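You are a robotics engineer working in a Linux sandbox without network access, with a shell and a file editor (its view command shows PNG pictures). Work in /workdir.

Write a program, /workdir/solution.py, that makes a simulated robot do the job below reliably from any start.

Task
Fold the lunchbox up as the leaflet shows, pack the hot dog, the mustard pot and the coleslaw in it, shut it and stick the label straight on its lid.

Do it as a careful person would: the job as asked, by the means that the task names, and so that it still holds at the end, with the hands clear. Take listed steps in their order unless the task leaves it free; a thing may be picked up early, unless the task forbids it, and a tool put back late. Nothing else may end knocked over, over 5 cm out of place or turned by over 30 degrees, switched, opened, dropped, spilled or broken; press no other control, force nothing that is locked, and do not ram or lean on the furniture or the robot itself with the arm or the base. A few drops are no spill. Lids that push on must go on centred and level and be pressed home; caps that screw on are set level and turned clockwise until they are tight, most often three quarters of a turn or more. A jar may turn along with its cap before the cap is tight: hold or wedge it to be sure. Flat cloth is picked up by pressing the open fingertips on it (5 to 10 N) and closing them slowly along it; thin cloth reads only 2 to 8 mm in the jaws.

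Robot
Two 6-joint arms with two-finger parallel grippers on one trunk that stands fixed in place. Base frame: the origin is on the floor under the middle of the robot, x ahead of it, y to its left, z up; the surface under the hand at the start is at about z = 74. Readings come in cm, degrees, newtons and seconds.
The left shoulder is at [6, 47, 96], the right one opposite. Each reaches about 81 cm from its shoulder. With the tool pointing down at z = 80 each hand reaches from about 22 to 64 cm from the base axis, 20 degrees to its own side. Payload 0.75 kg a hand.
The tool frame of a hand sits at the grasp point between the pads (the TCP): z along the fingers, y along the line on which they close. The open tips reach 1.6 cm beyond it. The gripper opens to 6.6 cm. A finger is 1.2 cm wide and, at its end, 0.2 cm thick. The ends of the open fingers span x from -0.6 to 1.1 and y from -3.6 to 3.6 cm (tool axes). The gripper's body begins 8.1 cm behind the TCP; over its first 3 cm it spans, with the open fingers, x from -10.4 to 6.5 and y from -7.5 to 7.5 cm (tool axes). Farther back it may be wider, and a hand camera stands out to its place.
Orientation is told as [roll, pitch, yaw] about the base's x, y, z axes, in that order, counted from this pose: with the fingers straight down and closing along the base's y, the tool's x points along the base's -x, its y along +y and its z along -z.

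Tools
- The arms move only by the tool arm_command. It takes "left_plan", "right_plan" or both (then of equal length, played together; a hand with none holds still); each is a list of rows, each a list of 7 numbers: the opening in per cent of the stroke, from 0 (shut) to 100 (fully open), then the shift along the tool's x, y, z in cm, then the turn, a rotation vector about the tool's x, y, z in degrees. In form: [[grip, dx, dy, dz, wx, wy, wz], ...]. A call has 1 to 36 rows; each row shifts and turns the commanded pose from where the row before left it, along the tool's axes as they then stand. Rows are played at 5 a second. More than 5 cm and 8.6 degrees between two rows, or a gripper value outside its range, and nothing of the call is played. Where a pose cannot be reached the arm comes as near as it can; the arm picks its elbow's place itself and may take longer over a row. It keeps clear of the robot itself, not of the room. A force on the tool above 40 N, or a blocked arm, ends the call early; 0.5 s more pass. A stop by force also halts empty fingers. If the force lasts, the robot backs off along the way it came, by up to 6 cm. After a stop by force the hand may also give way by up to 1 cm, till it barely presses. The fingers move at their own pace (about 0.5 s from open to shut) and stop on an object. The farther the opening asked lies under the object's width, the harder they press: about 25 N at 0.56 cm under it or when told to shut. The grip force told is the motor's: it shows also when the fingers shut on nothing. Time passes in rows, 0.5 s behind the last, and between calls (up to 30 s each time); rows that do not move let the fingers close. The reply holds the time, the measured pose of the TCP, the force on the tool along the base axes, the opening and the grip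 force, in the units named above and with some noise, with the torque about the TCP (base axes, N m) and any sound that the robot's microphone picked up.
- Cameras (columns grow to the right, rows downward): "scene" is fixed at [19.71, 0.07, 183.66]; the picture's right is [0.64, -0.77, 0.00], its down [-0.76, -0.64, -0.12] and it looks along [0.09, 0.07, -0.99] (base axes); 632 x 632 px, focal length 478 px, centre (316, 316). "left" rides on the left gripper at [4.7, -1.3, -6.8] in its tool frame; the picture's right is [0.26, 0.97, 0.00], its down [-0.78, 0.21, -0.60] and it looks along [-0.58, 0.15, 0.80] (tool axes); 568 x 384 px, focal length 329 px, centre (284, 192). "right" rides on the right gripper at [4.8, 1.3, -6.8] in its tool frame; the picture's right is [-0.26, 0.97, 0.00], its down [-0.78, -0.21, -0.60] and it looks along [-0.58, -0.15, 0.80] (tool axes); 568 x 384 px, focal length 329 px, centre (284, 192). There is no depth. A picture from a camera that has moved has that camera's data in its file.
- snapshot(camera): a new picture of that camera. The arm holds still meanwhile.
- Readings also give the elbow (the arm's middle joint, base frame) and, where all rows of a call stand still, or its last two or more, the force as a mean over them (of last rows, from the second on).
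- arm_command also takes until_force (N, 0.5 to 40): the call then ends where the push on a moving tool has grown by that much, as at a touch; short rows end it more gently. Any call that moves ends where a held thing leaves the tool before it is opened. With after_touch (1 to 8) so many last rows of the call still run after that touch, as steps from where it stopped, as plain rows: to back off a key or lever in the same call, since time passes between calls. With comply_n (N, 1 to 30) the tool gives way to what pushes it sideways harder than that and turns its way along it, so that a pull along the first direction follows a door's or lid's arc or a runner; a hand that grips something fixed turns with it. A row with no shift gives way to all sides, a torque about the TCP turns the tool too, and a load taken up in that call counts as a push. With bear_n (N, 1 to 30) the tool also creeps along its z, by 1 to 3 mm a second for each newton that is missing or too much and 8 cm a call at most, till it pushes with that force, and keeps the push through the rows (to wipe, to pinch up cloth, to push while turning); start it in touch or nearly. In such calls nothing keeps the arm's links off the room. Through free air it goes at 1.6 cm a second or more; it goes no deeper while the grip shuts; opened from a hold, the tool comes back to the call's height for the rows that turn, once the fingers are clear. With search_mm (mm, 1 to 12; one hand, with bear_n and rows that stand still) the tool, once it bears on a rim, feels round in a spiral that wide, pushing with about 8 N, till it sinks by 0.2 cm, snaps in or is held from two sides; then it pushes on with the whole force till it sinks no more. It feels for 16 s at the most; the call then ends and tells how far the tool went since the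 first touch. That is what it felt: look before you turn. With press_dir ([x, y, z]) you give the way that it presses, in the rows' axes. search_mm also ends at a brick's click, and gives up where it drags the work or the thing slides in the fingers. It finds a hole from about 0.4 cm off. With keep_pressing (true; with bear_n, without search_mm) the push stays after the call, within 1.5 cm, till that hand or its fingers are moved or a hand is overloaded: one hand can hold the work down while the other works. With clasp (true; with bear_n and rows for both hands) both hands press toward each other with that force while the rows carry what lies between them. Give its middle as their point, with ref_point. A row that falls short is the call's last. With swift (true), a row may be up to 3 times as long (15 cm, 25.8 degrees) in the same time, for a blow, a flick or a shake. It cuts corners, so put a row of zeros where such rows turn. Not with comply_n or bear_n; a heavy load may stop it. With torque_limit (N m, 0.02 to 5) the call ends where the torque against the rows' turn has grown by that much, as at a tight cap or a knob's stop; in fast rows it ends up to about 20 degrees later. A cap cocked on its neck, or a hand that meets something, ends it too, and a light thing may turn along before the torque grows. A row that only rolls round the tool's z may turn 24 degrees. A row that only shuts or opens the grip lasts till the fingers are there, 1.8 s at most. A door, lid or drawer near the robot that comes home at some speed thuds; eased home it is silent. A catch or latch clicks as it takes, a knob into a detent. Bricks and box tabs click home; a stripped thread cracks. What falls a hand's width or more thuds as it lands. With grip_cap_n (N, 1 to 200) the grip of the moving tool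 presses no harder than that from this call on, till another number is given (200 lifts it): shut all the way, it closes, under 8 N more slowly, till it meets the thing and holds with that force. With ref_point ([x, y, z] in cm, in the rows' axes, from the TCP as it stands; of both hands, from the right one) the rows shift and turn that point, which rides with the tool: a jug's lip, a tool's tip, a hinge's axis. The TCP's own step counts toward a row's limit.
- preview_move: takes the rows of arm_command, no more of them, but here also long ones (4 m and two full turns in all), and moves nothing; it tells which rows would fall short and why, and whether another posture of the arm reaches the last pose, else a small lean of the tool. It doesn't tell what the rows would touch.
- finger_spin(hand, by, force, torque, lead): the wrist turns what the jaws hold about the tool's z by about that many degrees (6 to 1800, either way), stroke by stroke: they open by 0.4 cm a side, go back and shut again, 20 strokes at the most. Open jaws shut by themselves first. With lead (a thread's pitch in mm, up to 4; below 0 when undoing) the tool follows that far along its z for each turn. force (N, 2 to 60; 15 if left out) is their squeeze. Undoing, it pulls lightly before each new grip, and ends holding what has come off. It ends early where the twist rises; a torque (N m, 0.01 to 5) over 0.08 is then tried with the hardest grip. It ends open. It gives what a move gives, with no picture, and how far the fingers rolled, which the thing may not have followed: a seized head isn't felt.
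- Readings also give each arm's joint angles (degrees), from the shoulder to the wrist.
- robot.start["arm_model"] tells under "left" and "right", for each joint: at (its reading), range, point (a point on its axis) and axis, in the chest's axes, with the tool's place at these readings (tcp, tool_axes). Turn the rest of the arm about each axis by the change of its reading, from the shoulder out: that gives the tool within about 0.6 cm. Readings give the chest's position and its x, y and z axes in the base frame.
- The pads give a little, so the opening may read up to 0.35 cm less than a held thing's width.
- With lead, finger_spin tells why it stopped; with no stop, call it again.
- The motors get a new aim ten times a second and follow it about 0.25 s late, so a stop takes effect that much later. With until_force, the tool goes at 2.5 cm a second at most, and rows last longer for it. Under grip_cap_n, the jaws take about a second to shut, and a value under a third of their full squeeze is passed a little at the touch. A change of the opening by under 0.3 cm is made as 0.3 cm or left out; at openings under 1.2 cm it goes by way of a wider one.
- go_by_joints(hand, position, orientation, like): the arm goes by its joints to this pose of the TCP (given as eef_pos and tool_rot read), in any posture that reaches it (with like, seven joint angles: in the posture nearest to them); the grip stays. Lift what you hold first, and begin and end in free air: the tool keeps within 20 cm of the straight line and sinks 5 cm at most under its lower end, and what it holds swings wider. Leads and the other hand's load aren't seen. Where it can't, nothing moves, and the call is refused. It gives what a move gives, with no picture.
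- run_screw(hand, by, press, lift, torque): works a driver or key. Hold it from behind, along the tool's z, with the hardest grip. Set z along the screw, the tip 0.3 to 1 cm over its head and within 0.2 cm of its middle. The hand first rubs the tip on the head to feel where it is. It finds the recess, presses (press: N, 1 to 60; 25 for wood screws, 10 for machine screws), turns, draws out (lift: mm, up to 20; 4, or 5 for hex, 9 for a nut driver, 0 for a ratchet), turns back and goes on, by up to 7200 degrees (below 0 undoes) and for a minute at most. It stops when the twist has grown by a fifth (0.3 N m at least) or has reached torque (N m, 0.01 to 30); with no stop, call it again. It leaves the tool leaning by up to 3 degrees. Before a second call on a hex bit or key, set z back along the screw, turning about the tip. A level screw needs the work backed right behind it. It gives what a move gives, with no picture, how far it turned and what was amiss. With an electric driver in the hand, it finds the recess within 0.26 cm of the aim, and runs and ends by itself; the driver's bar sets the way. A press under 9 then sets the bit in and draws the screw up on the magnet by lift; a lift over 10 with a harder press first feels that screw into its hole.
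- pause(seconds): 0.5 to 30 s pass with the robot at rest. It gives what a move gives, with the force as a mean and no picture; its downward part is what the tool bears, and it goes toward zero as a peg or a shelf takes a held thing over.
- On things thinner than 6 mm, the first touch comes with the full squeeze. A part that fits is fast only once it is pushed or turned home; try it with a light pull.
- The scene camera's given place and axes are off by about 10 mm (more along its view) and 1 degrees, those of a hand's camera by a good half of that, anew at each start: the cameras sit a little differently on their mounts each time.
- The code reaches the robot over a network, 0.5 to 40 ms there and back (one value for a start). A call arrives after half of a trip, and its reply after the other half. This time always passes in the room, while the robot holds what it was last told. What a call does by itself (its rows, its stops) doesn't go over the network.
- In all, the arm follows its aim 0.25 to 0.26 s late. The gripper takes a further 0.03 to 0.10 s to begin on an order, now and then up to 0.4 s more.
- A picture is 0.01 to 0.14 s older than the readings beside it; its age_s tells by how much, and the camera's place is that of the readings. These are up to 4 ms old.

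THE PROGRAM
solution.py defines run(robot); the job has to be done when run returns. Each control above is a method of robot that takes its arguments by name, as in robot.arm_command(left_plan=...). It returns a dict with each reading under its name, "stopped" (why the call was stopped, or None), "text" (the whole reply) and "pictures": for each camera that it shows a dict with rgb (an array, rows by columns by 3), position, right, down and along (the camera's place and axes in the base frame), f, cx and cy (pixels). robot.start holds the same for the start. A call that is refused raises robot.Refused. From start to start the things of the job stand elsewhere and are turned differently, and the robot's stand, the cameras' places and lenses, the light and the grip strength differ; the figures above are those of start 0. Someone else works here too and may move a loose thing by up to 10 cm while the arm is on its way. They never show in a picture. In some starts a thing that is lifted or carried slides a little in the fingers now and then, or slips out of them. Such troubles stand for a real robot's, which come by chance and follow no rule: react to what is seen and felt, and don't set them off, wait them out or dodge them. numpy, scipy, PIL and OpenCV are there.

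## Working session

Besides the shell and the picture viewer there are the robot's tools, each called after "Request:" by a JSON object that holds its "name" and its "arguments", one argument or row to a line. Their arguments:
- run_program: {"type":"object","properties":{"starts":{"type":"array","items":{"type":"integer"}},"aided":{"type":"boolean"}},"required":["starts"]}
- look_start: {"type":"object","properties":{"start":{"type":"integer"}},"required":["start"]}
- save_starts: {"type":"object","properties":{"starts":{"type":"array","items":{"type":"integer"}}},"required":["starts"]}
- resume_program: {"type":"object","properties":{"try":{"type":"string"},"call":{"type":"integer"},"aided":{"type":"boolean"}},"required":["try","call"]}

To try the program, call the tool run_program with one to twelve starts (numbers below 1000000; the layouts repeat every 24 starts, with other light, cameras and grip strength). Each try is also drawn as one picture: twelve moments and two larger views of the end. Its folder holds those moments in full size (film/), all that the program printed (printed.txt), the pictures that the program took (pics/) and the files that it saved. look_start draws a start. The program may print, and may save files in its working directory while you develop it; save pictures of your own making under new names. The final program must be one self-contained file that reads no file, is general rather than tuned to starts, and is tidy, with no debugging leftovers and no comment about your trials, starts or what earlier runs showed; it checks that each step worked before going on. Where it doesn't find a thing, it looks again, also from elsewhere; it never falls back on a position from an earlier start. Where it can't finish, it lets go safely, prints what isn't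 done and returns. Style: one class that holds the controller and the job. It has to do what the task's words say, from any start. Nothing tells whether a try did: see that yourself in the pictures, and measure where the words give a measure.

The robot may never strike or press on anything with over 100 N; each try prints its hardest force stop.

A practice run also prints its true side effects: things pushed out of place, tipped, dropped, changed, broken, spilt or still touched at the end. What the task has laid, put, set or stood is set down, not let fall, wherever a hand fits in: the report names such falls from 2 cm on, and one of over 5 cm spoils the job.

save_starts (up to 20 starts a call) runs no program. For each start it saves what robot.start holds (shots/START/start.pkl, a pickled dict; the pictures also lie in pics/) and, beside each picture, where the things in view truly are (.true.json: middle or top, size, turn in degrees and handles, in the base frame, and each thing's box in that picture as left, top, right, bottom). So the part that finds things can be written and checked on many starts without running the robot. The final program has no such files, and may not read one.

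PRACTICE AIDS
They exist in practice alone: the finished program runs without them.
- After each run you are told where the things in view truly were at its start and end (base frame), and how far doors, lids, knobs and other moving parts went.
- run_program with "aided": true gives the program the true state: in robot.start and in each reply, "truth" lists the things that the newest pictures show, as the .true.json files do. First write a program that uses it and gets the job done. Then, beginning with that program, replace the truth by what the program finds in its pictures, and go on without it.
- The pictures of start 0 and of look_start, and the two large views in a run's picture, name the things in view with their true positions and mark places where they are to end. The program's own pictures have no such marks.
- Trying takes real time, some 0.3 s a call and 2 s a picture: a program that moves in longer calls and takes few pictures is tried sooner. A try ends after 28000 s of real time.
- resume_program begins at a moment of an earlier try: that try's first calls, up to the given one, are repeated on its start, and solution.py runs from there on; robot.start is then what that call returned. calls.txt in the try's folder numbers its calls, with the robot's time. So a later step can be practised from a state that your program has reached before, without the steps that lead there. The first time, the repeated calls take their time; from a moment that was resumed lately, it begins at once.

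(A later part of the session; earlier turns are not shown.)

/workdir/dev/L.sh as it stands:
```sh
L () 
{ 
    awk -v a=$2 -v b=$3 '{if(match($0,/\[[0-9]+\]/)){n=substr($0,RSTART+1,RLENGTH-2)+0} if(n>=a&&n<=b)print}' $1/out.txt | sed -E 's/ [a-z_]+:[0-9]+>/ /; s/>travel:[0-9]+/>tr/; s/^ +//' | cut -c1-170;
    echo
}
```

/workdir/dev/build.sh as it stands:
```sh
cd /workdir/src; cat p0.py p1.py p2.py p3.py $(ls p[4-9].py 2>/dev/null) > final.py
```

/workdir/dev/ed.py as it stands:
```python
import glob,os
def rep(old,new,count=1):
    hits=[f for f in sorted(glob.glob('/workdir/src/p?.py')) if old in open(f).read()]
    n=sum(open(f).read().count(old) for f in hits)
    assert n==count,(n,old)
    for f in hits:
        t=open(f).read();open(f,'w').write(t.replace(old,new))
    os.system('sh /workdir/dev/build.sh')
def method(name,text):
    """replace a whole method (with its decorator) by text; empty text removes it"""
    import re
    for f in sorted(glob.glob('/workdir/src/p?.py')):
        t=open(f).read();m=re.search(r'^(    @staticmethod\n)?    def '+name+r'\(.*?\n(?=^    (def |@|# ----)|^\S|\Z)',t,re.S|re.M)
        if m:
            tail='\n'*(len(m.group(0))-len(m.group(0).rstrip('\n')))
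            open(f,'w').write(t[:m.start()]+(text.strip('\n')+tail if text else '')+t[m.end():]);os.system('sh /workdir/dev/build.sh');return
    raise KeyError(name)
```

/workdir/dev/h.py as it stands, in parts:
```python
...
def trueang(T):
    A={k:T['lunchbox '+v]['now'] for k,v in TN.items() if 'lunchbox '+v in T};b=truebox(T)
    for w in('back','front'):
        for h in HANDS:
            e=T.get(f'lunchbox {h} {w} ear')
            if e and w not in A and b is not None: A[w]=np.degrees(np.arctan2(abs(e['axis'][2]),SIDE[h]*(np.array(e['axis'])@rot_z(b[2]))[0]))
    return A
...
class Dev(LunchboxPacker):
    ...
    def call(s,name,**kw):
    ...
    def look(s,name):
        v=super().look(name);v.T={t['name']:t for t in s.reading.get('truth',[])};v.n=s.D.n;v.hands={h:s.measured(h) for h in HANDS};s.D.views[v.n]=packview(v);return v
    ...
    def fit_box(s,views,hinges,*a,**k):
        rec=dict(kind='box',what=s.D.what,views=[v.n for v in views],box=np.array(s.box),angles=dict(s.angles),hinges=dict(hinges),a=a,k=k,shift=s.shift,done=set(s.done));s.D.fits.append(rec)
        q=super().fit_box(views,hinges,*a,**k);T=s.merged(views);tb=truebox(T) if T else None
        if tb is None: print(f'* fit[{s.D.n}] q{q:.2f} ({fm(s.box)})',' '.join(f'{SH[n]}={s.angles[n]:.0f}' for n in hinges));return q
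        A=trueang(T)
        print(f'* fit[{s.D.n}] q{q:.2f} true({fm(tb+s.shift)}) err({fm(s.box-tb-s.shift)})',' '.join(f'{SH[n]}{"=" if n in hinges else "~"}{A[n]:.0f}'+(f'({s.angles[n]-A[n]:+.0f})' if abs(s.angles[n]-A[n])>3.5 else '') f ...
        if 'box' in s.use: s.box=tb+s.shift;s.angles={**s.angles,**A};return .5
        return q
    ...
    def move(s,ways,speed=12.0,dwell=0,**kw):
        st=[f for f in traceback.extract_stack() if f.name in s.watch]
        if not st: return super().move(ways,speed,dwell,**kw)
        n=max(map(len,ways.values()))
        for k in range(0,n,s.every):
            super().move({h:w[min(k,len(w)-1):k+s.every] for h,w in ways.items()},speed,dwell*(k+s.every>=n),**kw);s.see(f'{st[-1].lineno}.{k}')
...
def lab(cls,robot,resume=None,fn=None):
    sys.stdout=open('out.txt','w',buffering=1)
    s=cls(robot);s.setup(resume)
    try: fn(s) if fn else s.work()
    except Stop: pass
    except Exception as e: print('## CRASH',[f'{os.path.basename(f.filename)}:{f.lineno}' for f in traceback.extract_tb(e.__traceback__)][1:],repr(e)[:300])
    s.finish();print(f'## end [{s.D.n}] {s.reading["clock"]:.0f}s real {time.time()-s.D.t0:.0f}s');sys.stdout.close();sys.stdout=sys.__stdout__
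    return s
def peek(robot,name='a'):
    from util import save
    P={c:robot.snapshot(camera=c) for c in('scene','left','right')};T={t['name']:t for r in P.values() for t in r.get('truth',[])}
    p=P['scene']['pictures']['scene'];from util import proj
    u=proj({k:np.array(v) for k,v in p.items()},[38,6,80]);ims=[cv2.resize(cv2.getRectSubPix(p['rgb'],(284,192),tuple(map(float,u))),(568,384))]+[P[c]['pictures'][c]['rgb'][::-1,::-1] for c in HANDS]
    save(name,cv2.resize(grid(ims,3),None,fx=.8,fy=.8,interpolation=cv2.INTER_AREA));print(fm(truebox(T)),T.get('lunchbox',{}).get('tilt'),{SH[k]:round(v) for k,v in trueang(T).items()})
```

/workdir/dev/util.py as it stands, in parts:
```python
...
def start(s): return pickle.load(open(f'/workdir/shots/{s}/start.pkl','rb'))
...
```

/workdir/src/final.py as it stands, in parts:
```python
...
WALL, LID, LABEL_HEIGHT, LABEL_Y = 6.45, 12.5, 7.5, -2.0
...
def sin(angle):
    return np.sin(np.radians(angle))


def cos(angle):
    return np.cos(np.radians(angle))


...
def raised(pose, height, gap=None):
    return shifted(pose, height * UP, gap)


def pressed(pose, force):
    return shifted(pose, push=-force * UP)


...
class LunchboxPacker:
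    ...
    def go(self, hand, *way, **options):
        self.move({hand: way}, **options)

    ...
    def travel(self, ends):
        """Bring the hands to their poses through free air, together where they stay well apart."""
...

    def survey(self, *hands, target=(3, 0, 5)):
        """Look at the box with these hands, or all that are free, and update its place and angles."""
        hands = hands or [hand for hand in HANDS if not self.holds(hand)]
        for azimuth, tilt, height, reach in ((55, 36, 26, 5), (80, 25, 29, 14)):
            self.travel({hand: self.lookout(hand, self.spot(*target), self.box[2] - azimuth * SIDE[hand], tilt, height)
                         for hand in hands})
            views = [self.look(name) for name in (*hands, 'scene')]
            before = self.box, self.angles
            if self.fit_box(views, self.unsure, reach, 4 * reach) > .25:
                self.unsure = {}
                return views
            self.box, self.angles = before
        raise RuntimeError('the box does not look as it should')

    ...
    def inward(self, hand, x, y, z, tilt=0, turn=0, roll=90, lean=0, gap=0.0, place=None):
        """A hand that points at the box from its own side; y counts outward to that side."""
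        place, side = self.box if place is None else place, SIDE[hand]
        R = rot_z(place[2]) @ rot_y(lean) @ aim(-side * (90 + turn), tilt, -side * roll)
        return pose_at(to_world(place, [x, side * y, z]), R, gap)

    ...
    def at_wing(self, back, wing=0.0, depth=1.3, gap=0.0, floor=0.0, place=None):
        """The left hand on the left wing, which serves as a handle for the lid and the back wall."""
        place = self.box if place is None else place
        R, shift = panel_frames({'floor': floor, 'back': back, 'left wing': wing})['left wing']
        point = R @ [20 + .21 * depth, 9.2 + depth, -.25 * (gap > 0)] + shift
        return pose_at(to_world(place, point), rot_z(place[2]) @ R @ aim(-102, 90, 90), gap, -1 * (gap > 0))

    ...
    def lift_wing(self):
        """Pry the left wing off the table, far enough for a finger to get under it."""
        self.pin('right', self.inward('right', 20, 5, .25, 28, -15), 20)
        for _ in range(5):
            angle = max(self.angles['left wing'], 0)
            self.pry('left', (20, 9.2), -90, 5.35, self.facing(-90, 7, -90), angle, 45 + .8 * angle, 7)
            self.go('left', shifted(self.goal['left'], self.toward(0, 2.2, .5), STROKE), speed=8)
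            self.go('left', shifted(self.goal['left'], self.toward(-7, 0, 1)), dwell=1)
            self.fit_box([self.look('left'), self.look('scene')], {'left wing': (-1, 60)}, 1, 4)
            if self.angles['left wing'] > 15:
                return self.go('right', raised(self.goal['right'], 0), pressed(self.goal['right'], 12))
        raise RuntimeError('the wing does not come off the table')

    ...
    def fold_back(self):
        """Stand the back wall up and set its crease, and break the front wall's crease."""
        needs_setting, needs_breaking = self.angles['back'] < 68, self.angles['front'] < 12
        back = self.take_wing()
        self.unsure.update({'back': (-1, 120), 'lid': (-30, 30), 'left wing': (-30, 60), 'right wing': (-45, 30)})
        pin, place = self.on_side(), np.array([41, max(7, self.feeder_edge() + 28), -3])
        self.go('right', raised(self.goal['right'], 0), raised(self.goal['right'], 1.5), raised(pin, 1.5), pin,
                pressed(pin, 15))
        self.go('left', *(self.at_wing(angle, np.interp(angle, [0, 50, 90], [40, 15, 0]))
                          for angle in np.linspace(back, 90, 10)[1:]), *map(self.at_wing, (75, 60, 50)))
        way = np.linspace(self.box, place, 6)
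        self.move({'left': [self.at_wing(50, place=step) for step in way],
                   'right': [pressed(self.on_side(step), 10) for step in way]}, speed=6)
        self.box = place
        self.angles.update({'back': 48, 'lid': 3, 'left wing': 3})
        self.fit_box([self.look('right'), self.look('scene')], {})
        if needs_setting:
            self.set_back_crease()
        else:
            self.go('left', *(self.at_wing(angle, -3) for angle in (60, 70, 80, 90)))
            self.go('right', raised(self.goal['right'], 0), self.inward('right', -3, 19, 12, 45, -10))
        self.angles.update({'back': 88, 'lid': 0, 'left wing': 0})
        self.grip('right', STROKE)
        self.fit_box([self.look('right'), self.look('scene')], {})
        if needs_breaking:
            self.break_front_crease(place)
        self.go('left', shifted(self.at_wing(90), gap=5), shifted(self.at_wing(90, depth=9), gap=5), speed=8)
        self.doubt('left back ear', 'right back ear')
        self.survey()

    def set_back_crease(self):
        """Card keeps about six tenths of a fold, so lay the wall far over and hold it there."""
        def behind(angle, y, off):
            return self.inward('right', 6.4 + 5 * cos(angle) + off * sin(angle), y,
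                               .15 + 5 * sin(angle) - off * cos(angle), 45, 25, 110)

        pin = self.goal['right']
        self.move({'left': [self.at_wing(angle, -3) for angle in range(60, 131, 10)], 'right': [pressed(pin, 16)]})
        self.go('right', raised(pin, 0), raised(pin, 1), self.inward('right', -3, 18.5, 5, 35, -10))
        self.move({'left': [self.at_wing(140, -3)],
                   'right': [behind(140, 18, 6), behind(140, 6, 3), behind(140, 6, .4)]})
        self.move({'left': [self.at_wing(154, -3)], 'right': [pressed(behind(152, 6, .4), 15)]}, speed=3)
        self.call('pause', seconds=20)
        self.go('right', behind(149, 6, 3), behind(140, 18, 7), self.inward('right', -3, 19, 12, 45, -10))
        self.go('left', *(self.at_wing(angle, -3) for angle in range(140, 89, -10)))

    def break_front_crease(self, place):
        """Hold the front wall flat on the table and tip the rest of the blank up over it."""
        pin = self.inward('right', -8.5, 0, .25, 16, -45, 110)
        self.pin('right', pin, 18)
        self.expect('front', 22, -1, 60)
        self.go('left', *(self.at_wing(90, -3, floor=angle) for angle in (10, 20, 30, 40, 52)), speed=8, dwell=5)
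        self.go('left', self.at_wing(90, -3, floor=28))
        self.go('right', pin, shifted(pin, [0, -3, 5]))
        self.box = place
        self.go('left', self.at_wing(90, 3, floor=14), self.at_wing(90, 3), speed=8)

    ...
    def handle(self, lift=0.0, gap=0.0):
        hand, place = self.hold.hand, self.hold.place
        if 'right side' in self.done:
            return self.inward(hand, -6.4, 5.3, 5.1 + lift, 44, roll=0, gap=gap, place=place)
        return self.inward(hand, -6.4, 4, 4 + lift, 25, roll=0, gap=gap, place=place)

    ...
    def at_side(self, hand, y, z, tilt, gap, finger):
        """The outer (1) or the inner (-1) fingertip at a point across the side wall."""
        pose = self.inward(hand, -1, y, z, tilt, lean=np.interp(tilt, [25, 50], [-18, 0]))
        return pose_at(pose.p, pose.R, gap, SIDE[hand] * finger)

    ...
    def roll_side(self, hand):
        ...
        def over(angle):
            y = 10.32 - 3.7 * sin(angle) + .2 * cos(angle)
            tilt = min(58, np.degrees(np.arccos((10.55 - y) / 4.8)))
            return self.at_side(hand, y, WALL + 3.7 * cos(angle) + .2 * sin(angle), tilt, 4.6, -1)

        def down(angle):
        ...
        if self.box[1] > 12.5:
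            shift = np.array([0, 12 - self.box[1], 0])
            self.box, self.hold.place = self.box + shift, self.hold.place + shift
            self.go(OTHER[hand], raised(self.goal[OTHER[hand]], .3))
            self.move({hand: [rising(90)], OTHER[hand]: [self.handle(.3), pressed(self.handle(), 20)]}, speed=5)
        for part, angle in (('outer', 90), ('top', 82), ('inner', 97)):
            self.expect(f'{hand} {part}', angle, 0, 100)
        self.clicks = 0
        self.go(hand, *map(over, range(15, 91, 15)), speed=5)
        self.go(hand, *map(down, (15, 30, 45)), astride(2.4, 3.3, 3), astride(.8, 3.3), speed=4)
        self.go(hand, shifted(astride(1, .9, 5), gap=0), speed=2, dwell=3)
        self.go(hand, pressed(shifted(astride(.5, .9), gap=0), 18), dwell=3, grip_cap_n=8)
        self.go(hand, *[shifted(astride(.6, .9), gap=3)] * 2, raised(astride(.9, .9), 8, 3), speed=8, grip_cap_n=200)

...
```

```bash
cd /workdir/runs; grep -E "^##|!!|While|^\* fit|set_back" 089_start23/out.txt | cut -c1-150
```

```text
## [82] 118s raise the back wall
* fit[91] q0.31 true(30.2 6.8 -2.3) err(0.1 0.1 -0.3) lW=6
* fit[98] q0.30 true(30.2 6.8 -2.3) err(0.2 0.1 -0.3) lW=23
* fit[108] q0.18 true(40.0 8.0 -4.9) err(0.2 -0.1 0.9) 
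  [109] 176.4 fold_back:1259>set_back_crease:1279 L(-1.9 11.1 11.3) e(5 6 5) F(5 10 8) g0.19 R(-2.3 -11.7 0.2) e(-6 5 -0) F(-12 -4 26) g0.00
  [110] 178.7 fold_back:1259>set_back_crease:1280 R(-4.0 -16.3 6.8) e(-10 22 18) F(10 34 -4) g0.00
  [111] 182.1 fold_back:1259>set_back_crease:1281 L(-4.3 10.3 9.3) e(-1 -2 2) F(3 -1 5) g0.19 R(3.0 -6.0 4.3) e(2 0 7) F(13 9 -3) g0.00
  [112] 183.8 fold_back:1259>set_back_crease:1283 L(-5.8 10.5 6.9) e(2 -0 6) F(4 1 9) g0.19 R(2.0 -6.4 2.0) e(-2 -4 -8) F(4 2 5) g0.00
  [114] 207.8 fold_back:1259>set_back_crease:1285 R(-3.0 -18.9 11.8) e(-0 1 -2) F(10 7 -5) g0.00
  [115] 212.0 fold_back:1259>set_back_crease:1286 L(6.4 10.4 14.3) e(-1 -1 3) F(-9 0 7) g0.19
* fit[118] q-0.03 true(37.7 7.0 -18.1) err(2.1 1.8 5.2) lBE~-11(+12) lO~6(-6) lW~9(-9) rBE~-13(+14) rW~-9(+9)
   !! the right forearm leant on something, up to 6 N
   !! the right forearm leant on something, up to 5 N
* fit[129] q0.34 true(40.4 7.5 -4.6) err(0.1 -0.0 0.4) Lid=4(+6) lBE=-10(+6) lW=3(+10) rBE=-13(+4) rW=-9(+10) B=87(-5) F=16
## [129] 237s raise the front wall
* fit[142] q0.38 true(40.8 7.7 -5.1) err(0.0 -0.1 0.2) F=88 lFE=-14(+13) lO~0(+6)
## [142] 274s fold the right ears
* fit[149] q0.32 true(37.9 14.9 -0.1) err(0.0 0.2 -0.4) 
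* fit[162] q0.45 true(37.9 14.9 -0.3) err(0.0 -0.0 0.2) B=75 Lid=3 rFE=87 rBE=80
## [162] 323s fold the left ears
* fit[168] q0.41 true(38.9 5.4 0.4) err(0.1 0.1 -0.1) 
* fit[174] q0.37 true(38.8 5.5 0.4) err(-0.0 0.0 0.0) 
* fit[187] q0.38 true(38.8 5.5 0.4) err(-0.1 0.2 -0.3) B=75 Lid=3(+4) lFE=87 lBE=84
## [187] 372s lock the left side
* fit[190] q0.39 true(38.8 5.5 0.4) err(0.0 0.1 0.0) 
   !! heard: click, click
* fit[212] q0.42 true(38.6 5.2 0.9) err(0.1 0.0 -0.5) Lid=2
## [212] 419s lock the right side
* fit[218] q0.44 true(38.1 12.1 -0.7) err(-0.0 0.1 -0.3) 
* fit[225] q0.43 true(38.0 21.0 0.2) err(-0.1 0.0 -0.5) 
   !! stopped in row 7 (right hand): the held thing left the tool; the commanded pose is now the measured one
   !! heard: click, click
* fit[248] q0.44 true(38.0 11.9 -0.1) err(0.0 0.3 0.1) Lid=2
## [248] 482s pack the hot dog
* fit[253] q0.44 true(37.9 13.0 1.5) err(0.1 0.1 -0.6) 
* fit[260] q0.41 true(37.7 11.9 0.4) err(0.0 0.0 -0.1) 
* fit[281] q0.37 true(37.8 11.9 0.1) err(0.3 0.0 0.3) 
## [283] 537s pack the coleslaw
* fit[288] q0.41 true(37.9 12.0 0.4) err(-0.1 0.2 -0.6) 
* fit[306] q0.39 true(38.0 12.0 -0.4) err(0.2 0.1 0.0) 
## [308] 574s pack the mustard pot
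* fit[312] q0.42 true(38.0 12.0 -0.2) err(-0.0 0.1 -0.3) 
* fit[330] q0.40 true(38.1 11.9 0.1) err(0.2 0.1 0.0) 
## [332] 610s fold the right wing
## end [332] 610s real 470s
```

```bash
cd /workdir; cat > solution.py <<'EOT'
import sys; sys.path.insert(0,'/workdir/dev')
from h import *
def run(robot):
    peek(robot);print({k:v for k,v in robot.start.items() if k.startswith('right')})
EOT
cd runs; . ../dev/L.sh; L 089_start23 103 128; L 083_start12 106 110; L 083_start3 116 120
```

```text
[103] 159.2 fold_back:1248 R(-3.0 -11.7 0.3) e(0 3 0) F(0 -2 20) g0.00
[104] 166.9 fold_back:1250 L(14.4 10.9 12.0) e(4 4 3) F(-6 3 7) g0.19
[105] 167.9 fold_back:1250 L(15.7 10.9 11.0) e(4 4 2) F(-7 3 5) g0.19
[106] 170.7 fold_back:1253 L(26.0 12.0 10.8) e(-2 2 0) F(-15 1 6) g0.19 R(6.7 -9.9 0.3) e(-9 6 1) F(-14 -5 19) g0.00
* fit[108] q0.18 true(40.0 8.0 -4.9) err(0.2 -0.1 0.9) 
[109] 176.4 set_back_crease:1279 L(-1.9 11.1 11.3) e(5 6 5) F(5 10 8) g0.19 R(-2.3 -11.7 0.2) e(-6 5 -0) F(-12 -4 26) g0.00
[110] 178.7 set_back_crease:1280 R(-4.0 -16.3 6.8) e(-10 22 18) F(10 34 -4) g0.00
[111] 182.1 set_back_crease:1281 L(-4.3 10.3 9.3) e(-1 -2 2) F(3 -1 5) g0.19 R(3.0 -6.0 4.3) e(2 0 7) F(13 9 -3) g0.00
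[112] 183.8 set_back_crease:1283 L(-5.8 10.5 6.9) e(2 -0 6) F(4 1 9) g0.19 R(2.0 -6.4 2.0) e(-2 -4 -8) F(4 2 5) g0.00
[114] 207.8 set_back_crease:1285 R(-3.0 -18.9 11.8) e(-0 1 -2) F(10 7 -5) g0.00
[115] 212.0 set_back_crease:1286 L(6.4 10.4 14.3) e(-1 -1 3) F(-9 0 7) g0.19
[116] 213.7 grip:487 R(-3.2 -18.9 11.9) e(-2 1 -1) F(8 6 -4) g6.59
* fit[118] q-0.03 true(37.7 7.0 -18.1) err(2.1 1.8 5.2) lBE~-11(+12) lO~6(-6) lW~9(-9) rBE~-13(+14) rW~-9(+9)
[119] 219.2 break_front_crease:1291>pin:1031>tr R(-8.6 -0.0 1.9) e(-1 -0 1) F(-7 -20 4) g0.00
[120] 220.9 break_front_crease:1291>pin:1032 R(-8.0 0.3 0.2) e(5 3 -1) F(-1 -6 17) g0.00
[121] 225.6 break_front_crease:1293 L(-8.0 12.4 18.7) e(14 19 -1) F(20 15 -7) g0.32
!! the right forearm leant on something, up to 6 N
[122] 227.3 break_front_crease:1294 L(-1.1 11.7 18.4) e(5 12 -1) F(-5 12 3) g0.19
!! the right forearm leant on something, up to 5 N
[123] 229.3 break_front_crease:1295 R(-7.6 -2.9 5.0) e(0 -0 -2) F(8 19 -5) g0.00
[124] 231.6 break_front_crease:1297 L(6.3 10.5 14.3) e(-0 0 3) F(-9 1 6) g0.19
[125] 233.3 fold_back:1268 L(6.2 18.0 15.7) e(-2 -2 1) F(4 -1 -6) g5.02
[126] 237.3 survey:920>tr L(-5.9 12.7 25.9) e(-1 -0 -1) F(12 -2 0) g6.50 R(-5.9 -12.9 25.7) e(1 -2 -3) F(9 8 -2) g6.59

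[106] 171.3 fold_back:1246 L(26.3 10.4 11.0) e(0 1 2) F(-14 1 6) g0.18 R(6.5 -8.0 0.4) e(-10 8 1) F(-15 -7 19) g0.00
* fit[108] q0.18 true(39.9 7.6 -4.2) err(-0.1 0.1 0.2) 
[109] 176.9 set_back_crease:1273 L(-1.2 11.2 11.9) e(13 7 10) F(9 7 12) g0.18 R(-2.0 -9.0 0.3) e(-9 7 1) F(-11 -6 22) g0.00
[110] 179.7 set_back_crease:1274 R(-4.5 -14.9 7.8) e(-15 36 28) F(-8 -6 5) g0.00
!! stopped in row 10 (right hand): the force on the tool passed its limit at 40 N (the readings are from after the stop); the commanded pose is now the measured one
While trying to raise the back wall: stopped in row 10 (right hand): the force on the tool passed its limit at 40 N (the readings are from after the stop); the commanded 
## [110] 180s raise the back wall

[116] 188.6 fold_back:1246 L(25.0 11.6 10.8) e(-2 2 0) F(-15 2 4) g0.20 R(7.0 -8.4 0.4) e(-8 5 1) F(-10 -3 17) g0.00
* fit[118] q0.20 true(40.2 7.5 -3.2) err(-0.0 -0.2 0.3) 
[119] 194.3 set_back_crease:1273 L(-1.5 11.1 11.6) e(10 6 8) F(8 5 8) g0.21 R(-2.3 -9.1 0.3) e(-6 5 1) F(-7 -4 21) g0.00
[120] 197.0 set_back_crease:1274 R(-4.7 -14.5 7.6) e(-17 40 26) F(-6 -7 4) g0.00
!! stopped in row 10 (right hand): the force on the tool passed its limit at 40 N (the readings are from after the stop); the commanded pose is now the measured one
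While trying to raise the back wall: stopped in row 10 (right hand): the force on the tool passed its limit at 40 N (the readings are from after the stop); the commanded 
## [120] 197s raise the back wall
```

Request:
{"name": "resume_program", "arguments": {
  "try": "089_start23",
  "call": 110,
  "aided": true
}}

```text
start 23: the program ran to its end; ended at 179 s after 3 calls; force stops 0; side effects: lunch box left dust is still touched; lunch box right side is still touched; picture: runs/090_start23/film.png
truly, at the start (base frame, cm): lunchbox middle [23.4, 13.4, 74.1], turned -92.0 degrees; hot dog middle [24.3, 39.6, 76.0], turned 84.0 degrees; lunchbox inside top [23.8, 13.4, 74.3], turned -92.0 degrees; mustard pot middle [52.9, 41.7, 75.3], turned 43.0 degrees; coleslaw middle [40.3, 34.9, 75.7], turned 99.0 degrees; label middle [38.6, -28.7, 81.5], turned -71.0 degrees; lunchbox right back ear middle [32.3, 0.1, 74.1], turned to 0.0 degrees (shut 90.0, open 0.0); lunchbox back wall middle [33.0, 13.0, 74.1], turned to -0.0 degrees (shut 90.0, open 0.0); lunchbox right outer wall middle [22.9, -0.1, 74.1], turned to 0.0 degrees (shut 90.0, open 0.0); lunchbox right wall top middle [22.7, -3.6, 74.1], turned to 0.0 degrees (shut 90.0, open 0.0); lunchbox right inner wall middle [22.6, -7.0, 74.1], turned to 0.0 degrees (shut 90.0, open 0.0); lunchbox right lid wing middle [42.0, 1.0, 74.1], turned to 0.0 degrees (shut 90.0, open 0.0); lunchbox lid middle [42.4, 12.6, 74.1], turned to -0.0 degrees (shut 90.0, open 0.0); lunchbox left back ear middle [33.4, 25.8, 74.1], turned to 0.0 degrees (shut 90.0, open 0.0); lunchbox left outer wall middle [24.0, 26.9, 74.2], turned to 0.0 degrees (shut 90.0, open 0.0); lunchbox left inner wall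 middle [24.3, 33.8, 74.1], turned to -0.0 degrees (shut 90.0, open 0.0)
truly, at the end (base frame, cm): lunchbox middle [38.0, 2.9, 77.4], turned -94.0 degrees; hot dog middle [30.0, 46.2, 75.8], turned -1.0 degrees; lunchbox inside top [38.4, 2.9, 77.6], turned -94.0 degrees; mustard pot middle [52.2, 46.0, 75.3], turned 43.0 degrees; coleslaw middle [44.0, 45.9, 75.7], turned 99.0 degrees; label middle [38.6, -28.7, 81.5], turned -71.0 degrees; lunchbox left lid wing middle [38.2, 16.9, 84.1], turned to -13.7 degrees (shut 90.0, open 0.0); lunchbox right outer wall middle [37.1, -10.1, 80.9], turned to -9.1 degrees (shut 90.0, open 0.0); lunchbox right wall top middle [36.8, -13.5, 81.3], turned to 0.4 degrees (shut 90.0, open 0.0); lunchbox right front ear middle [27.7, -8.7, 81.2], turned to 1.1 degrees (shut 90.0, open 0.0); lunchbox right back ear middle [41.8, -9.0, 83.5], turned to -0.3 degrees (shut 90.0, open 0.0); lunchbox right inner wall middle [36.6, -16.9, 81.8], turned to 0.1 degrees (shut 90.0, open 0.0); lunchbox right lid wing middle [36.5, -5.0, 90.7], turned to -9.2 degrees (shut 90.0, open 0.0); lunchbox left wall top middle [39.2, 19.4, 74.1], turned to 2.6 degrees (shut 90.0, open 0.0); lunchbox left outer wall middle [39.0, 15.9, 74.3], turned to 14.3 degrees (shut 90.0, open 0.0); lunchbox left back ear middle [44.3, 15.5, 76.6], turned to -17.2 degrees (shut 90.0, open 0.0)
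truly, parts that move: lunchbox right back ear turns from 90 (shut) to 0 (open) degrees: 0 at the start, -0.3 to 1.4 on the way, -0.3 at the end; lunchbox back wall turns from 90 (shut) to 0 (open) degrees: -0 at the start, -0.1 to -0 on the way, -0 at the end; lunchbox right outer wall turns from 90 (shut) to 0 (open) degrees: 0 at the start, -9.1 to 0.3 on the way, -9.1 at the end; lunchbox right wall top turns from 90 (shut) to 0 (open) degrees: 0 at the start, 0 to 0.4 on the way, 0.4 at the end; lunchbox right inner wall turns from 90 (shut) to 0 (open) degrees: 0 at the start, 0 to 0.1 on the way, 0.1 at the end; lunchbox right lid wing turns from 90 (shut) to 0 (open) degrees: 0 at the start, -23.7 to 0.3 on the way, -9.2 at the end; lunchbox lid turns from 90 (shut) to 0 (open) degrees: -0 at the start, -0 to 4.8 on the way, 4.7 at the end; lunchbox left back ear turns from 90 (shut) to 0 (open) degrees: 0 at the start, -17.2 to 0.3 on the way, -17.2 at the end
38.0 2.9 -4.0 17 {'lBE': -17, 'lO': 14, 'lT': 3, 'lW': -14, 'rFE': 1, 'rBE': 0, 'rO': -9, 'rT': 0, 'rI': 0, 'rW': -9, 'B': 127, 'F': 0}
{'right_eef_pos': [35.15, -9.57, 82.32], 'right_tool_rot': [38.8, 1.1, -13.2], 'right_force': [10.1, 32.8, -4.0], 'right_torque': [0.59, 0.3, 0.73], 'right_finger_gap': 0.0, 'right_grip_force': 23.6, 'right_joint angles': [43.4, 23.8, 0.0, 116.8, 74.8, 21.8, -10.3], 'right_elbow': [18.72, -34.88, 121.09], "right joints allow a turn about the tool's z of": [180.0, -160.0]}
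```

View /workdir/v/a.png

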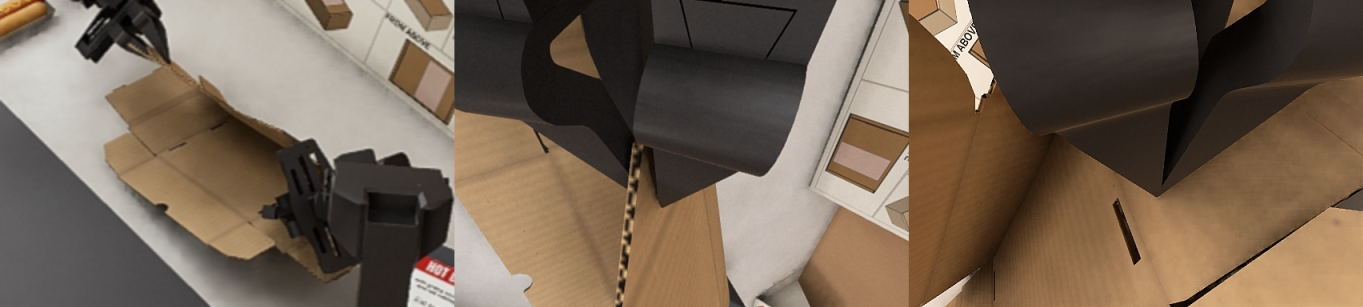

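```bash
cd /workdir/dev; python3 - <<'EOF'
from ed import *
rep("""        self.move({'left': [self.at_wing(angle, -3) for angle in range(60, 131, 10)], 'right': [pressed(pin, 16)]})
        self.go('right', raised(pin, 0), raised(pin, 1), self.inward('right', -3, 18.5, 5, 35, -10))
        self.move({'left': [self.at_wing(140, -3)],
                   'right': [behind(140, 18, 6), behind(140, 6, 3), behind(140, 6, .4)]})
""","""        self.move({'left': [self.at_wing(angle) for angle in range(60, 111, 10)], 'right': [pressed(pin, 16)]})
        self.go('right', raised(pin, 0), raised(pin, 7))
        self.move({'left': [self.at_wing(angle, -3) for angle in (125, 140)],
                   'right': [self.inward('right', -3, 18.5, 9, 40, -10), behind(140, 18, 6), behind(140, 6, 3),
                             behind(140, 6, .4)]})
""")
rep("self.go('right', raised(self.goal['right'], 0), self.inward('right', -3, 19, 12, 45, -10))","self.go('right', *(raised(self.goal['right'], z) for z in (0, 7)), self.inward('right', -3, 19, 12, 45, -10))")
rep("self.at_wing(90, -3, floor=angle) for angle in (10, 20, 30, 40, 52)","self.at_wing(92 - angle / 4, -3, floor=angle) for angle in (10, 20, 30, 40, 52)")
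rep("self.at_wing(90, -3, floor=28)","self.at_wing(86, -3, floor=28)")
rep("        self.fit_box([self.look('right'), self.look('scene')], {})\n","        self.glance('right')\n",2)
rep("self.fit_box([self.look('left'), self.look('scene')], {'left wing': (-1, 60)}, 1, 4)","self.glance('left', {'left wing': (-1, 60)})")
rep('''    def survey(self''','''    def glance(self, hand, hinges=None):
        """Update the box's place from where the hand happens to be."""
        before = self.box, self.angles
        if self.fit_box([self.look(hand), self.look('scene')], hinges or {}, 3, 16) < .08:
            self.box, self.angles = before
            raise RuntimeError('the box is not where it should be')

    def survey(self''')
EOF
cat > /workdir/solution.py <<'EOT'
import sys; sys.path.insert(0,'/workdir/dev')
from h import *
class X(Dev):
    use=('box','food','label')
    cams=('scene',)
def fn(s):
    hand='left'
    def at(angle, y): return s.inward(hand, 6.9 + 5 * cos(angle), y, 5 * sin(angle), 55, 25, 110)
    s.go('right', pressed(s.handle(), 20))
    s.travel({hand: at(45, 18)});s.go(hand, at(45, 8.3))
    def B(): print('% B',trueang(s.look('scene').T).get('back'))
    for a,t in((96,0),(96,0),(96,0),(100,0),(100,10),(106,0),(106,10)):
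        s.go(hand, at(70, 8.3), at(a, 8.3), speed=5, dwell=5)
        if t: s.call('pause',seconds=t)
        B();s.go(hand,at(65,8.3),dwell=3);B()
def run(robot): lab(X,robot,('089_start23',187),fn)
EOT
```

```text
(no output)
```

Request:
{"name": "resume_program", "arguments": {
  "try": "089_start23",
  "call": 187,
  "aided": true
}}

```text
start 23: the program ran to its end; ended at 427 s after 33 calls; force stops 0; side effects: lunch box front is still touched; lunch box left dust is still touched; picture: runs/091_start23/film.png
truly, at the start (base frame, cm): lunchbox middle [23.4, 13.4, 74.1], turned -92.0 degrees; hot dog middle [24.3, 39.6, 76.0], turned 84.0 degrees; lunchbox inside top [23.8, 13.4, 74.3], turned -92.0 degrees; mustard pot middle [52.9, 41.7, 75.3], turned 43.0 degrees; coleslaw middle [40.3, 34.9, 75.7], turned 99.0 degrees; label middle [38.6, -28.7, 81.5], turned -71.0 degrees; lunchbox right back ear middle [32.3, 0.1, 74.1], turned to 0.0 degrees (shut 90.0, open 0.0); lunchbox back wall middle [33.0, 13.0, 74.1], turned to -0.0 degrees (shut 90.0, open 0.0); lunchbox right outer wall middle [22.9, -0.1, 74.1], turned to 0.0 degrees (shut 90.0, open 0.0); lunchbox right wall top middle [22.7, -3.6, 74.1], turned to 0.0 degrees (shut 90.0, open 0.0); lunchbox right inner wall middle [22.6, -7.0, 74.1], turned to 0.0 degrees (shut 90.0, open 0.0); lunchbox right lid wing middle [42.0, 1.0, 74.1], turned to 0.0 degrees (shut 90.0, open 0.0); lunchbox lid middle [42.4, 12.6, 74.1], turned to -0.0 degrees (shut 90.0, open 0.0); lunchbox left back ear middle [33.4, 25.8, 74.1], turned to 0.0 degrees (shut 90.0, open 0.0); lunchbox left outer wall middle [24.0, 26.9, 74.2], turned to 0.0 degrees (shut 90.0, open 0.0); lunchbox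 left inner wall middle [24.3, 33.8, 74.1], turned to -0.0 degrees (shut 90.0, open 0.0)
truly, at the end (base frame, cm): lunchbox middle [38.6, 5.6, 74.2], turned -89.0 degrees; hot dog middle [30.0, 46.2, 75.8], turned -1.0 degrees; lunchbox inside top [39.0, 5.6, 74.3], turned -89.0 degrees; mustard pot middle [52.2, 46.0, 75.3], turned 43.0 degrees; coleslaw middle [44.0, 45.9, 75.7], turned 99.0 degrees; label middle [38.6, -28.7, 81.5], turned -71.0 degrees; lunchbox front wall middle [32.2, 5.4, 77.3], turned to 89.6 degrees (shut 90.0, open 0.0); lunchbox left back ear middle [42.7, 16.0, 77.8], turned to 83.8 degrees (shut 90.0, open 0.0); lunchbox right front ear middle [35.3, -4.7, 77.2], turned to 86.7 degrees (shut 90.0, open 0.0); lunchbox left lid wing middle [47.8, 17.3, 86.5], turned to -4.4 degrees (shut 90.0, open 0.0); lunchbox back wall middle [45.7, 5.7, 77.2], turned to 76.2 degrees (shut 90.0, open 0.0); lunchbox lid middle [47.8, 5.8, 86.4], turned to 1.4 degrees (shut 90.0, open 0.0); lunchbox right outer wall middle [38.9, -7.9, 74.2], turned to 0.8 degrees (shut 90.0, open 0.0); lunchbox left outer wall middle [38.3, 19.1, 74.2], turned to 0.6 degrees (shut 90.0, open 0.0); lunchbox left wall top middle [38.2, 22.5, 74.2], turned to 0.9 degrees (shut 90.0, open 0.0); lunchbox left front ear middle [34.8, 15.6, 77.2], turned to 87.0 degrees (shut 90.0, open 0.0)
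truly, parts that move: lunchbox right back ear turns from 90 (shut) to 0 (open) degrees: 0 at the start, 0 to 0 on the way, 0 at the end; lunchbox back wall turns from 90 (shut) to 0 (open) degrees: -0 at the start, -0 to 147.2 on the way, 76.2 at the end; lunchbox right outer wall turns from 90 (shut) to 0 (open) degrees: 0 at the start, -9.1 to 6.4 on the way, 0.8 at the end; lunchbox right wall top turns from 90 (shut) to 0 (open) degrees: 0 at the start, 0 to 0.5 on the way, 0.5 at the end; lunchbox right inner wall turns from 90 (shut) to 0 (open) degrees: 0 at the start, 0 to 0.1 on the way, 0 at the end; lunchbox right lid wing turns from 90 (shut) to 0 (open) degrees: 0 at the start, -9.2 to 0 on the way, -9 at the end; lunchbox lid turns from 90 (shut) to 0 (open) degrees: -0 at the start, -0 to 16.2 on the way, 1.4 at the end; lunchbox left back ear turns from 90 (shut) to 0 (open) degrees: 0 at the start, -27.1 to 149.6 on the way, 83.8 at the end
```

```bash
cd /workdir/runs; cat 091_start23/out.txt | cut -c1-150
```

```text
  [188] 372.9  R(-6.2 -4.0 3.9) e(1 1 -1) F(4 2 25) g0.19
  [189] 375.5 travel:592 L(10.4 18.1 3.4) e(-1 1 -1) F(-12 0 3) g0.00
  [190] 377.0  L(10.4 8.3 3.2) e(-0 -0 -3) F(-13 4 5) g0.00
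  [191] 379.7  L(6.7 8.4 5.1) e(3 1 1) F(15 -3 -6) g0.00
% B 92.1
  [193] 381.4  L(9.0 8.3 4.3) e(-0 -0 -2) F(-14 4 5) g0.00
% B 81.2
  [195] 383.8  L(6.7 8.3 5.1) e(3 -0 1) F(14 -3 -6) g0.00
% B 92.1
  [197] 385.4  L(9.1 8.2 4.3) e(1 -1 -3) F(-14 3 4) g0.00
% B 80.0
  [199] 387.8  L(6.7 8.3 5.1) e(3 -0 1) F(15 -3 -7) g0.00
% B 92.1
  [201] 389.4  L(9.1 8.3 4.3) e(1 -0 -3) F(-14 4 4) g0.00
% B 80.3
  [203] 391.9  L(6.6 8.3 5.1) e(6 0 2) F(15 -2 -5) g0.00
% B 92.1
  [205] 393.5  L(9.0 8.2 4.2) e(-0 -1 -3) F(-13 4 4) g0.00
% B 80.3
  [207] 395.9  L(6.6 8.5 5.1) e(5 2 2) F(15 -3 -5) g0.00
% B 92.1
  [210] 408.0  L(9.1 8.3 4.2) e(1 0 -3) F(-14 4 4) g0.00
% B 79.7
  [212] 410.6  L(6.3 8.5 5.1) e(8 2 3) F(17 -2 -5) g0.00
% B 92.1
  [214] 412.2  L(9.0 8.3 4.3) e(0 -0 -2) F(-14 3 5) g0.00
% B 77.2
  [216] 414.9  L(6.3 8.4 5.0) e(7 1 2) F(16 -2 -6) g0.00
% B 92.1
  [219] 427.0  L(9.0 8.3 4.3) e(0 -0 -2) F(-13 4 4) g0.00
% B 76.2
## end [220] 427s real 61s
```

```bash
cd /workdir; python3 - <<'EOF'
t=open('solution.py').read()
t=t[:t.index('    for a,t in')]+'''    for a,v in((96,4),(96,2),(96,1),(96,.5),(100,.5),(96,.25)):
        s.go(hand, at(70, 8.3), at(a, 8.3), speed=5, dwell=5)
        s.go(hand,at(76,8.3),speed=v);s.go(hand,at(65,8.3),dwell=3);B()
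    s.call('pause',seconds=15);B()
def run(robot): lab(X,robot,('089_start23',187),fn)
'''
open('solution.py','w').write(t)
EOF
```

```text
(no output)
```

Request:
{"name": "resume_program", "arguments": {
  "try": "089_start23",
  "call": 187,
  "aided": true
}}

```text
start 23: the program ran to its end; ended at 437 s after 29 calls; force stops 0; side effects: lunch box front is still touched; picture: runs/092_start23/film.png
truly, at the start (base frame, cm): lunchbox middle [23.4, 13.4, 74.1], turned -92.0 degrees; hot dog middle [24.3, 39.6, 76.0], turned 84.0 degrees; lunchbox inside top [23.8, 13.4, 74.3], turned -92.0 degrees; mustard pot middle [52.9, 41.7, 75.3], turned 43.0 degrees; coleslaw middle [40.3, 34.9, 75.7], turned 99.0 degrees; label middle [38.6, -28.7, 81.5], turned -71.0 degrees; lunchbox right back ear middle [32.3, 0.1, 74.1], turned to 0.0 degrees (shut 90.0, open 0.0); lunchbox back wall middle [33.0, 13.0, 74.1], turned to -0.0 degrees (shut 90.0, open 0.0); lunchbox right outer wall middle [22.9, -0.1, 74.1], turned to 0.0 degrees (shut 90.0, open 0.0); lunchbox right wall top middle [22.7, -3.6, 74.1], turned to 0.0 degrees (shut 90.0, open 0.0); lunchbox right inner wall middle [22.6, -7.0, 74.1], turned to 0.0 degrees (shut 90.0, open 0.0); lunchbox right lid wing middle [42.0, 1.0, 74.1], turned to 0.0 degrees (shut 90.0, open 0.0); lunchbox lid middle [42.4, 12.6, 74.1], turned to -0.0 degrees (shut 90.0, open 0.0); lunchbox left back ear middle [33.4, 25.8, 74.1], turned to 0.0 degrees (shut 90.0, open 0.0); lunchbox left outer wall middle [24.0, 26.9, 74.2], turned to 0.0 degrees (shut 90.0, open 0.0); lunchbox left inner wall middle [24.3, 33.8, 74.1], turned to -0.0 degrees (shut 90.0, open 0.0)
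truly, at the end (base frame, cm): lunchbox middle [38.8, 5.4, 74.2], turned -90.0 degrees; hot dog middle [30.0, 46.2, 75.8], turned -1.0 degrees; lunchbox inside top [39.2, 5.4, 74.3], turned -90.0 degrees; mustard pot middle [52.2, 46.0, 75.3], turned 43.0 degrees; coleslaw middle [44.0, 45.9, 75.7], turned 99.0 degrees; label middle [38.6, -28.7, 81.5], turned -71.0 degrees; lunchbox front wall middle [32.4, 5.4, 77.3], turned to 89.9 degrees (shut 90.0, open 0.0); lunchbox left back ear middle [42.9, 15.8, 77.7], turned to 83.8 degrees (shut 90.0, open 0.0); lunchbox right front ear middle [35.3, -4.7, 77.2], turned to 86.7 degrees (shut 90.0, open 0.0); lunchbox left lid wing middle [47.5, 17.0, 86.6], turned to -3.4 degrees (shut 90.0, open 0.0); lunchbox back wall middle [45.8, 5.5, 77.3], turned to 78.8 degrees (shut 90.0, open 0.0); lunchbox left outer wall middle [38.7, 18.9, 74.2], turned to 0.6 degrees (shut 90.0, open 0.0); lunchbox lid middle [47.4, 5.5, 86.5], turned to 1.7 degrees (shut 90.0, open 0.0); lunchbox right outer wall middle [38.8, -8.1, 74.2], turned to 0.5 degrees (shut 90.0, open 0.0); lunchbox right back ear middle [43.0, -5.0, 77.7], turned to 80.3 degrees (shut 90.0, open 0.0); lunchbox left wall top middle [38.7, 22.4, 74.2], turned to 0.9 degrees (shut 90.0, open 0.0)
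truly, parts that move: lunchbox right back ear turns from 90 (shut) to 0 (open) degrees: 0 at the start, 0 to 80.3 on the way, 80.3 at the end; lunchbox back wall turns from 90 (shut) to 0 (open) degrees: -0 at the start, -0 to 92.1 on the way, 78.8 at the end; lunchbox right outer wall turns from 90 (shut) to 0 (open) degrees: 0 at the start, 0 to 0.7 on the way, 0.5 at the end; lunchbox right wall top turns from 90 (shut) to 0 (open) degrees: 0 at the start, 0 to 0.5 on the way, 0.5 at the end; lunchbox right inner wall turns from 90 (shut) to 0 (open) degrees: 0 at the start, 0 to 0 on the way, 0 at the end; lunchbox right lid wing turns from 90 (shut) to 0 (open) degrees: 0 at the start, 0 to 0 on the way, 0 at the end; lunchbox lid turns from 90 (shut) to 0 (open) degrees: -0 at the start, -0 to 2.7 on the way, 1.7 at the end; lunchbox left back ear turns from 90 (shut) to 0 (open) degrees: 0 at the start, 0 to 83.8 on the way, 83.8 at the end
```

```bash
cd /workdir/runs; grep % 092_start23/out.txt | cut -c1-150
```

```text
% B 81.0
% B 80.3
% B 81.2
% B 80.4
% B 79.3
% B 78.9
% B 78.8
```

```bash
cd /workdir/dev; python3 - <<'EOF'
from ed import *
rep("""            y = 10.32 - 3.7 * sin(angle) + .2 * cos(angle)
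            tilt = min(58, np.degrees(np.arccos((10.55 - y) / 4.8)))
            return self.at_side(hand, y, WALL + 3.7 * cos(angle) + .2 * sin(angle), tilt, 4.6, -1)
""","""            radius = np.interp(angle, [15, 75], [3.7, 1.7])
            y = 10.32 - radius * sin(angle) + .2 * cos(angle)
            return self.at_side(hand, y, WALL + radius * cos(angle) + .2 * sin(angle), 58,
                                np.interp(angle, [15, 75], [4.6, 3.5]), -1)
""")
rep("""        self.go(hand, *map(over, range(15, 91, 15)), speed=5)
""","""        self.go(hand, *map(over, range(15, 91, 15)), pressed(over(105), 8), speed=5, dwell=8)
""")
EOF
cat > /workdir/solution.py <<'EOT'
import sys; sys.path.insert(0,'/workdir/dev')
from h import *
class X(Dev):
    use=('box','food','label')
    watch=('roll_side',);cams=('scene','right')
    def until(s,what): return s.tries[what]>=1 or 'right' in what
def run(robot): lab(X,robot,('083_start23',187))
EOT
```

```text
(no output)
```

Request:
{"name": "resume_program", "arguments": {
  "try": "083_start23",
  "call": 187,
  "aided": true
}}

```text
start 23: the program ran to its end; ended at 424 s after 90 calls; force stops 0; side effects: lunch box front is still touched; picture: runs/093_start23/film.png
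truly, at the start (base frame, cm): lunchbox middle [23.4, 13.4, 74.1], turned -92.0 degrees; hot dog middle [24.3, 39.6, 76.0], turned 84.0 degrees; lunchbox inside top [23.8, 13.4, 74.3], turned -92.0 degrees; mustard pot middle [52.9, 41.7, 75.3], turned 43.0 degrees; coleslaw middle [40.3, 34.9, 75.7], turned 99.0 degrees; label middle [38.6, -28.7, 81.5], turned -71.0 degrees; lunchbox right back ear middle [32.3, 0.1, 74.1], turned to 0.0 degrees (shut 90.0, open 0.0); lunchbox back wall middle [33.0, 13.0, 74.1], turned to -0.0 degrees (shut 90.0, open 0.0); lunchbox right outer wall middle [22.9, -0.1, 74.1], turned to 0.0 degrees (shut 90.0, open 0.0); lunchbox right wall top middle [22.7, -3.6, 74.1], turned to 0.0 degrees (shut 90.0, open 0.0); lunchbox right inner wall middle [22.6, -7.0, 74.1], turned to 0.0 degrees (shut 90.0, open 0.0); lunchbox right lid wing middle [42.0, 1.0, 74.1], turned to 0.0 degrees (shut 90.0, open 0.0); lunchbox lid middle [42.4, 12.6, 74.1], turned to -0.0 degrees (shut 90.0, open 0.0); lunchbox left back ear middle [33.4, 25.8, 74.1], turned to 0.0 degrees (shut 90.0, open 0.0); lunchbox left outer wall middle [24.0, 26.9, 74.2], turned to 0.0 degrees (shut 90.0, open 0.0); lunchbox left inner wall middle [24.3, 33.8, 74.1], turned to -0.0 degrees (shut 90.0, open 0.0)
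truly, at the end (base frame, cm): lunchbox middle [38.8, 5.1, 74.2], turned -90.0 degrees; hot dog middle [30.0, 46.2, 75.8], turned -1.0 degrees; lunchbox inside top [39.2, 5.1, 74.3], turned -90.0 degrees; mustard pot middle [52.2, 46.0, 75.3], turned 43.0 degrees; coleslaw middle [44.0, 45.9, 75.7], turned 99.0 degrees; label middle [38.6, -28.7, 81.5], turned -71.0 degrees; lunchbox front wall middle [32.4, 5.0, 77.3], turned to 89.8 degrees (shut 90.0, open 0.0); lunchbox right front ear middle [35.4, -5.3, 77.2], turned to 84.0 degrees (shut 90.0, open 0.0); lunchbox right back ear middle [42.6, -5.2, 77.3], turned to 83.9 degrees (shut 90.0, open 0.0); lunchbox right outer wall middle [38.9, -8.4, 74.2], turned to 0.5 degrees (shut 90.0, open 0.0); lunchbox back wall middle [45.3, 5.1, 77.3], turned to 87.9 degrees (shut 90.0, open 0.0); lunchbox right wall top middle [39.0, -11.9, 74.2], turned to 0.3 degrees (shut 90.0, open 0.0); lunchbox left inner wall middle [38.8, 14.7, 77.5], turned to 98.1 degrees (shut 90.0, open 0.0); lunchbox left wall top middle [38.7, 15.1, 80.5], turned to 81.2 degrees (shut 90.0, open 0.0); lunchbox lid middle [45.8, 5.1, 86.7], turned to -1.1 degrees (shut 90.0, open 0.0); lunchbox left outer wall middle [38.8, 15.4, 77.3], turned to 89.6 degrees (shut 90.0, open 0.0)
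truly, parts that move: lunchbox right back ear turns from 90 (shut) to 0 (open) degrees: 0 at the start, 0 to 83.9 on the way, 83.9 at the end; lunchbox back wall turns from 90 (shut) to 0 (open) degrees: -0 at the start, -0 to 92.1 on the way, 87.9 at the end; lunchbox right outer wall turns from 90 (shut) to 0 (open) degrees: 0 at the start, 0 to 0.5 on the way, 0.5 at the end; lunchbox right wall top turns from 90 (shut) to 0 (open) degrees: 0 at the start, 0 to 0.3 on the way, 0.3 at the end; lunchbox right inner wall turns from 90 (shut) to 0 (open) degrees: 0 at the start, 0 to 0 on the way, 0 at the end; lunchbox right lid wing turns from 90 (shut) to 0 (open) degrees: 0 at the start, -28.2 to 0 on the way, -28.2 at the end; lunchbox lid turns from 90 (shut) to 0 (open) degrees: -0 at the start, -1.1 to 0.5 on the way, -1.1 at the end; lunchbox left back ear turns from 90 (shut) to 0 (open) degrees: 0 at the start, 0 to 98 on the way, 89.6 at the end
```

```bash
cd /workdir/runs; grep -E "^%|!!|^\*" 093_start23/out.txt | tr '\n' ';'
```

```text
* fit[190] q0.40 true(38.7 5.3 0.7) err(0.0 0.1 -0.0) ;% 1456.0 0.0 -0.0 0.0 B=80;% 1457.0 0.0 -0.0 0.0 lO=48;% 1457.1 0.0 -0.0 0.0 lO=58;% 1457.2 0.0 -0.0 0.0 lO=69;% 1457.3 0.0 -0.0 0.0 lBE=87 lO=79;% 1457.4 0.0 -0.0 0.0 lFE=90 lO=90 lT=3;% 1466.0 0.0 -0.0 0.0 lBE=90 lT=10 lI=8;% 1466.1 0.0 -0.0 0.0 lT=19 lI=13;% 1466.2 0.0 -0.0 0.0 lT=32;% 1466.3 0.1 -0.0 0.0 lFE=101 lT=40;% 1466.4 0.1 -0.1 0.0 lFE=104 lBE=93 lT=45;% 1466.5 0.1 -0.1 0.0 lFE=108 lT=52;% 1466.6 0.1 -0.1 0.0 lFE=104 lBE=98 lT=80;% 1467.0 0.1 -0.1 0.2 B=83 lFE=100 lI=22;   !! stopped in row 1 (left hand): the held thing left the tool; the commanded pose is now the measured one;% 1467.1 0.2 -0.2 -0.5 lFE=90 lI=32;% 1467.2 0.2 -0.2 -0.3 lBE=94 lT=88 lI=40;%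 1467.3 0.2 -0.2 -0.3 lT=92 lI=57;% 1467.4 0.2 -0.2 -0.5 B=86 lT=98 lI=60;% 1468.0 0.1 -0.1 0.0 lBE=90 lT=70 lI=110;   !! heard: click, click;% 1469.0 0.0 -0.1 0.1 lT=81 lI=99;% 1470.0 0.0 -0.1 0.0 ;% 1470.1 0.0 -0.1 0.0 ;% 1470.2 0.0 -0.1 0.0 ;* fit[277] q0.38 true(38.7 5.1 0.7) err(0.2 0.0 -0.0) Lid=-1;
```

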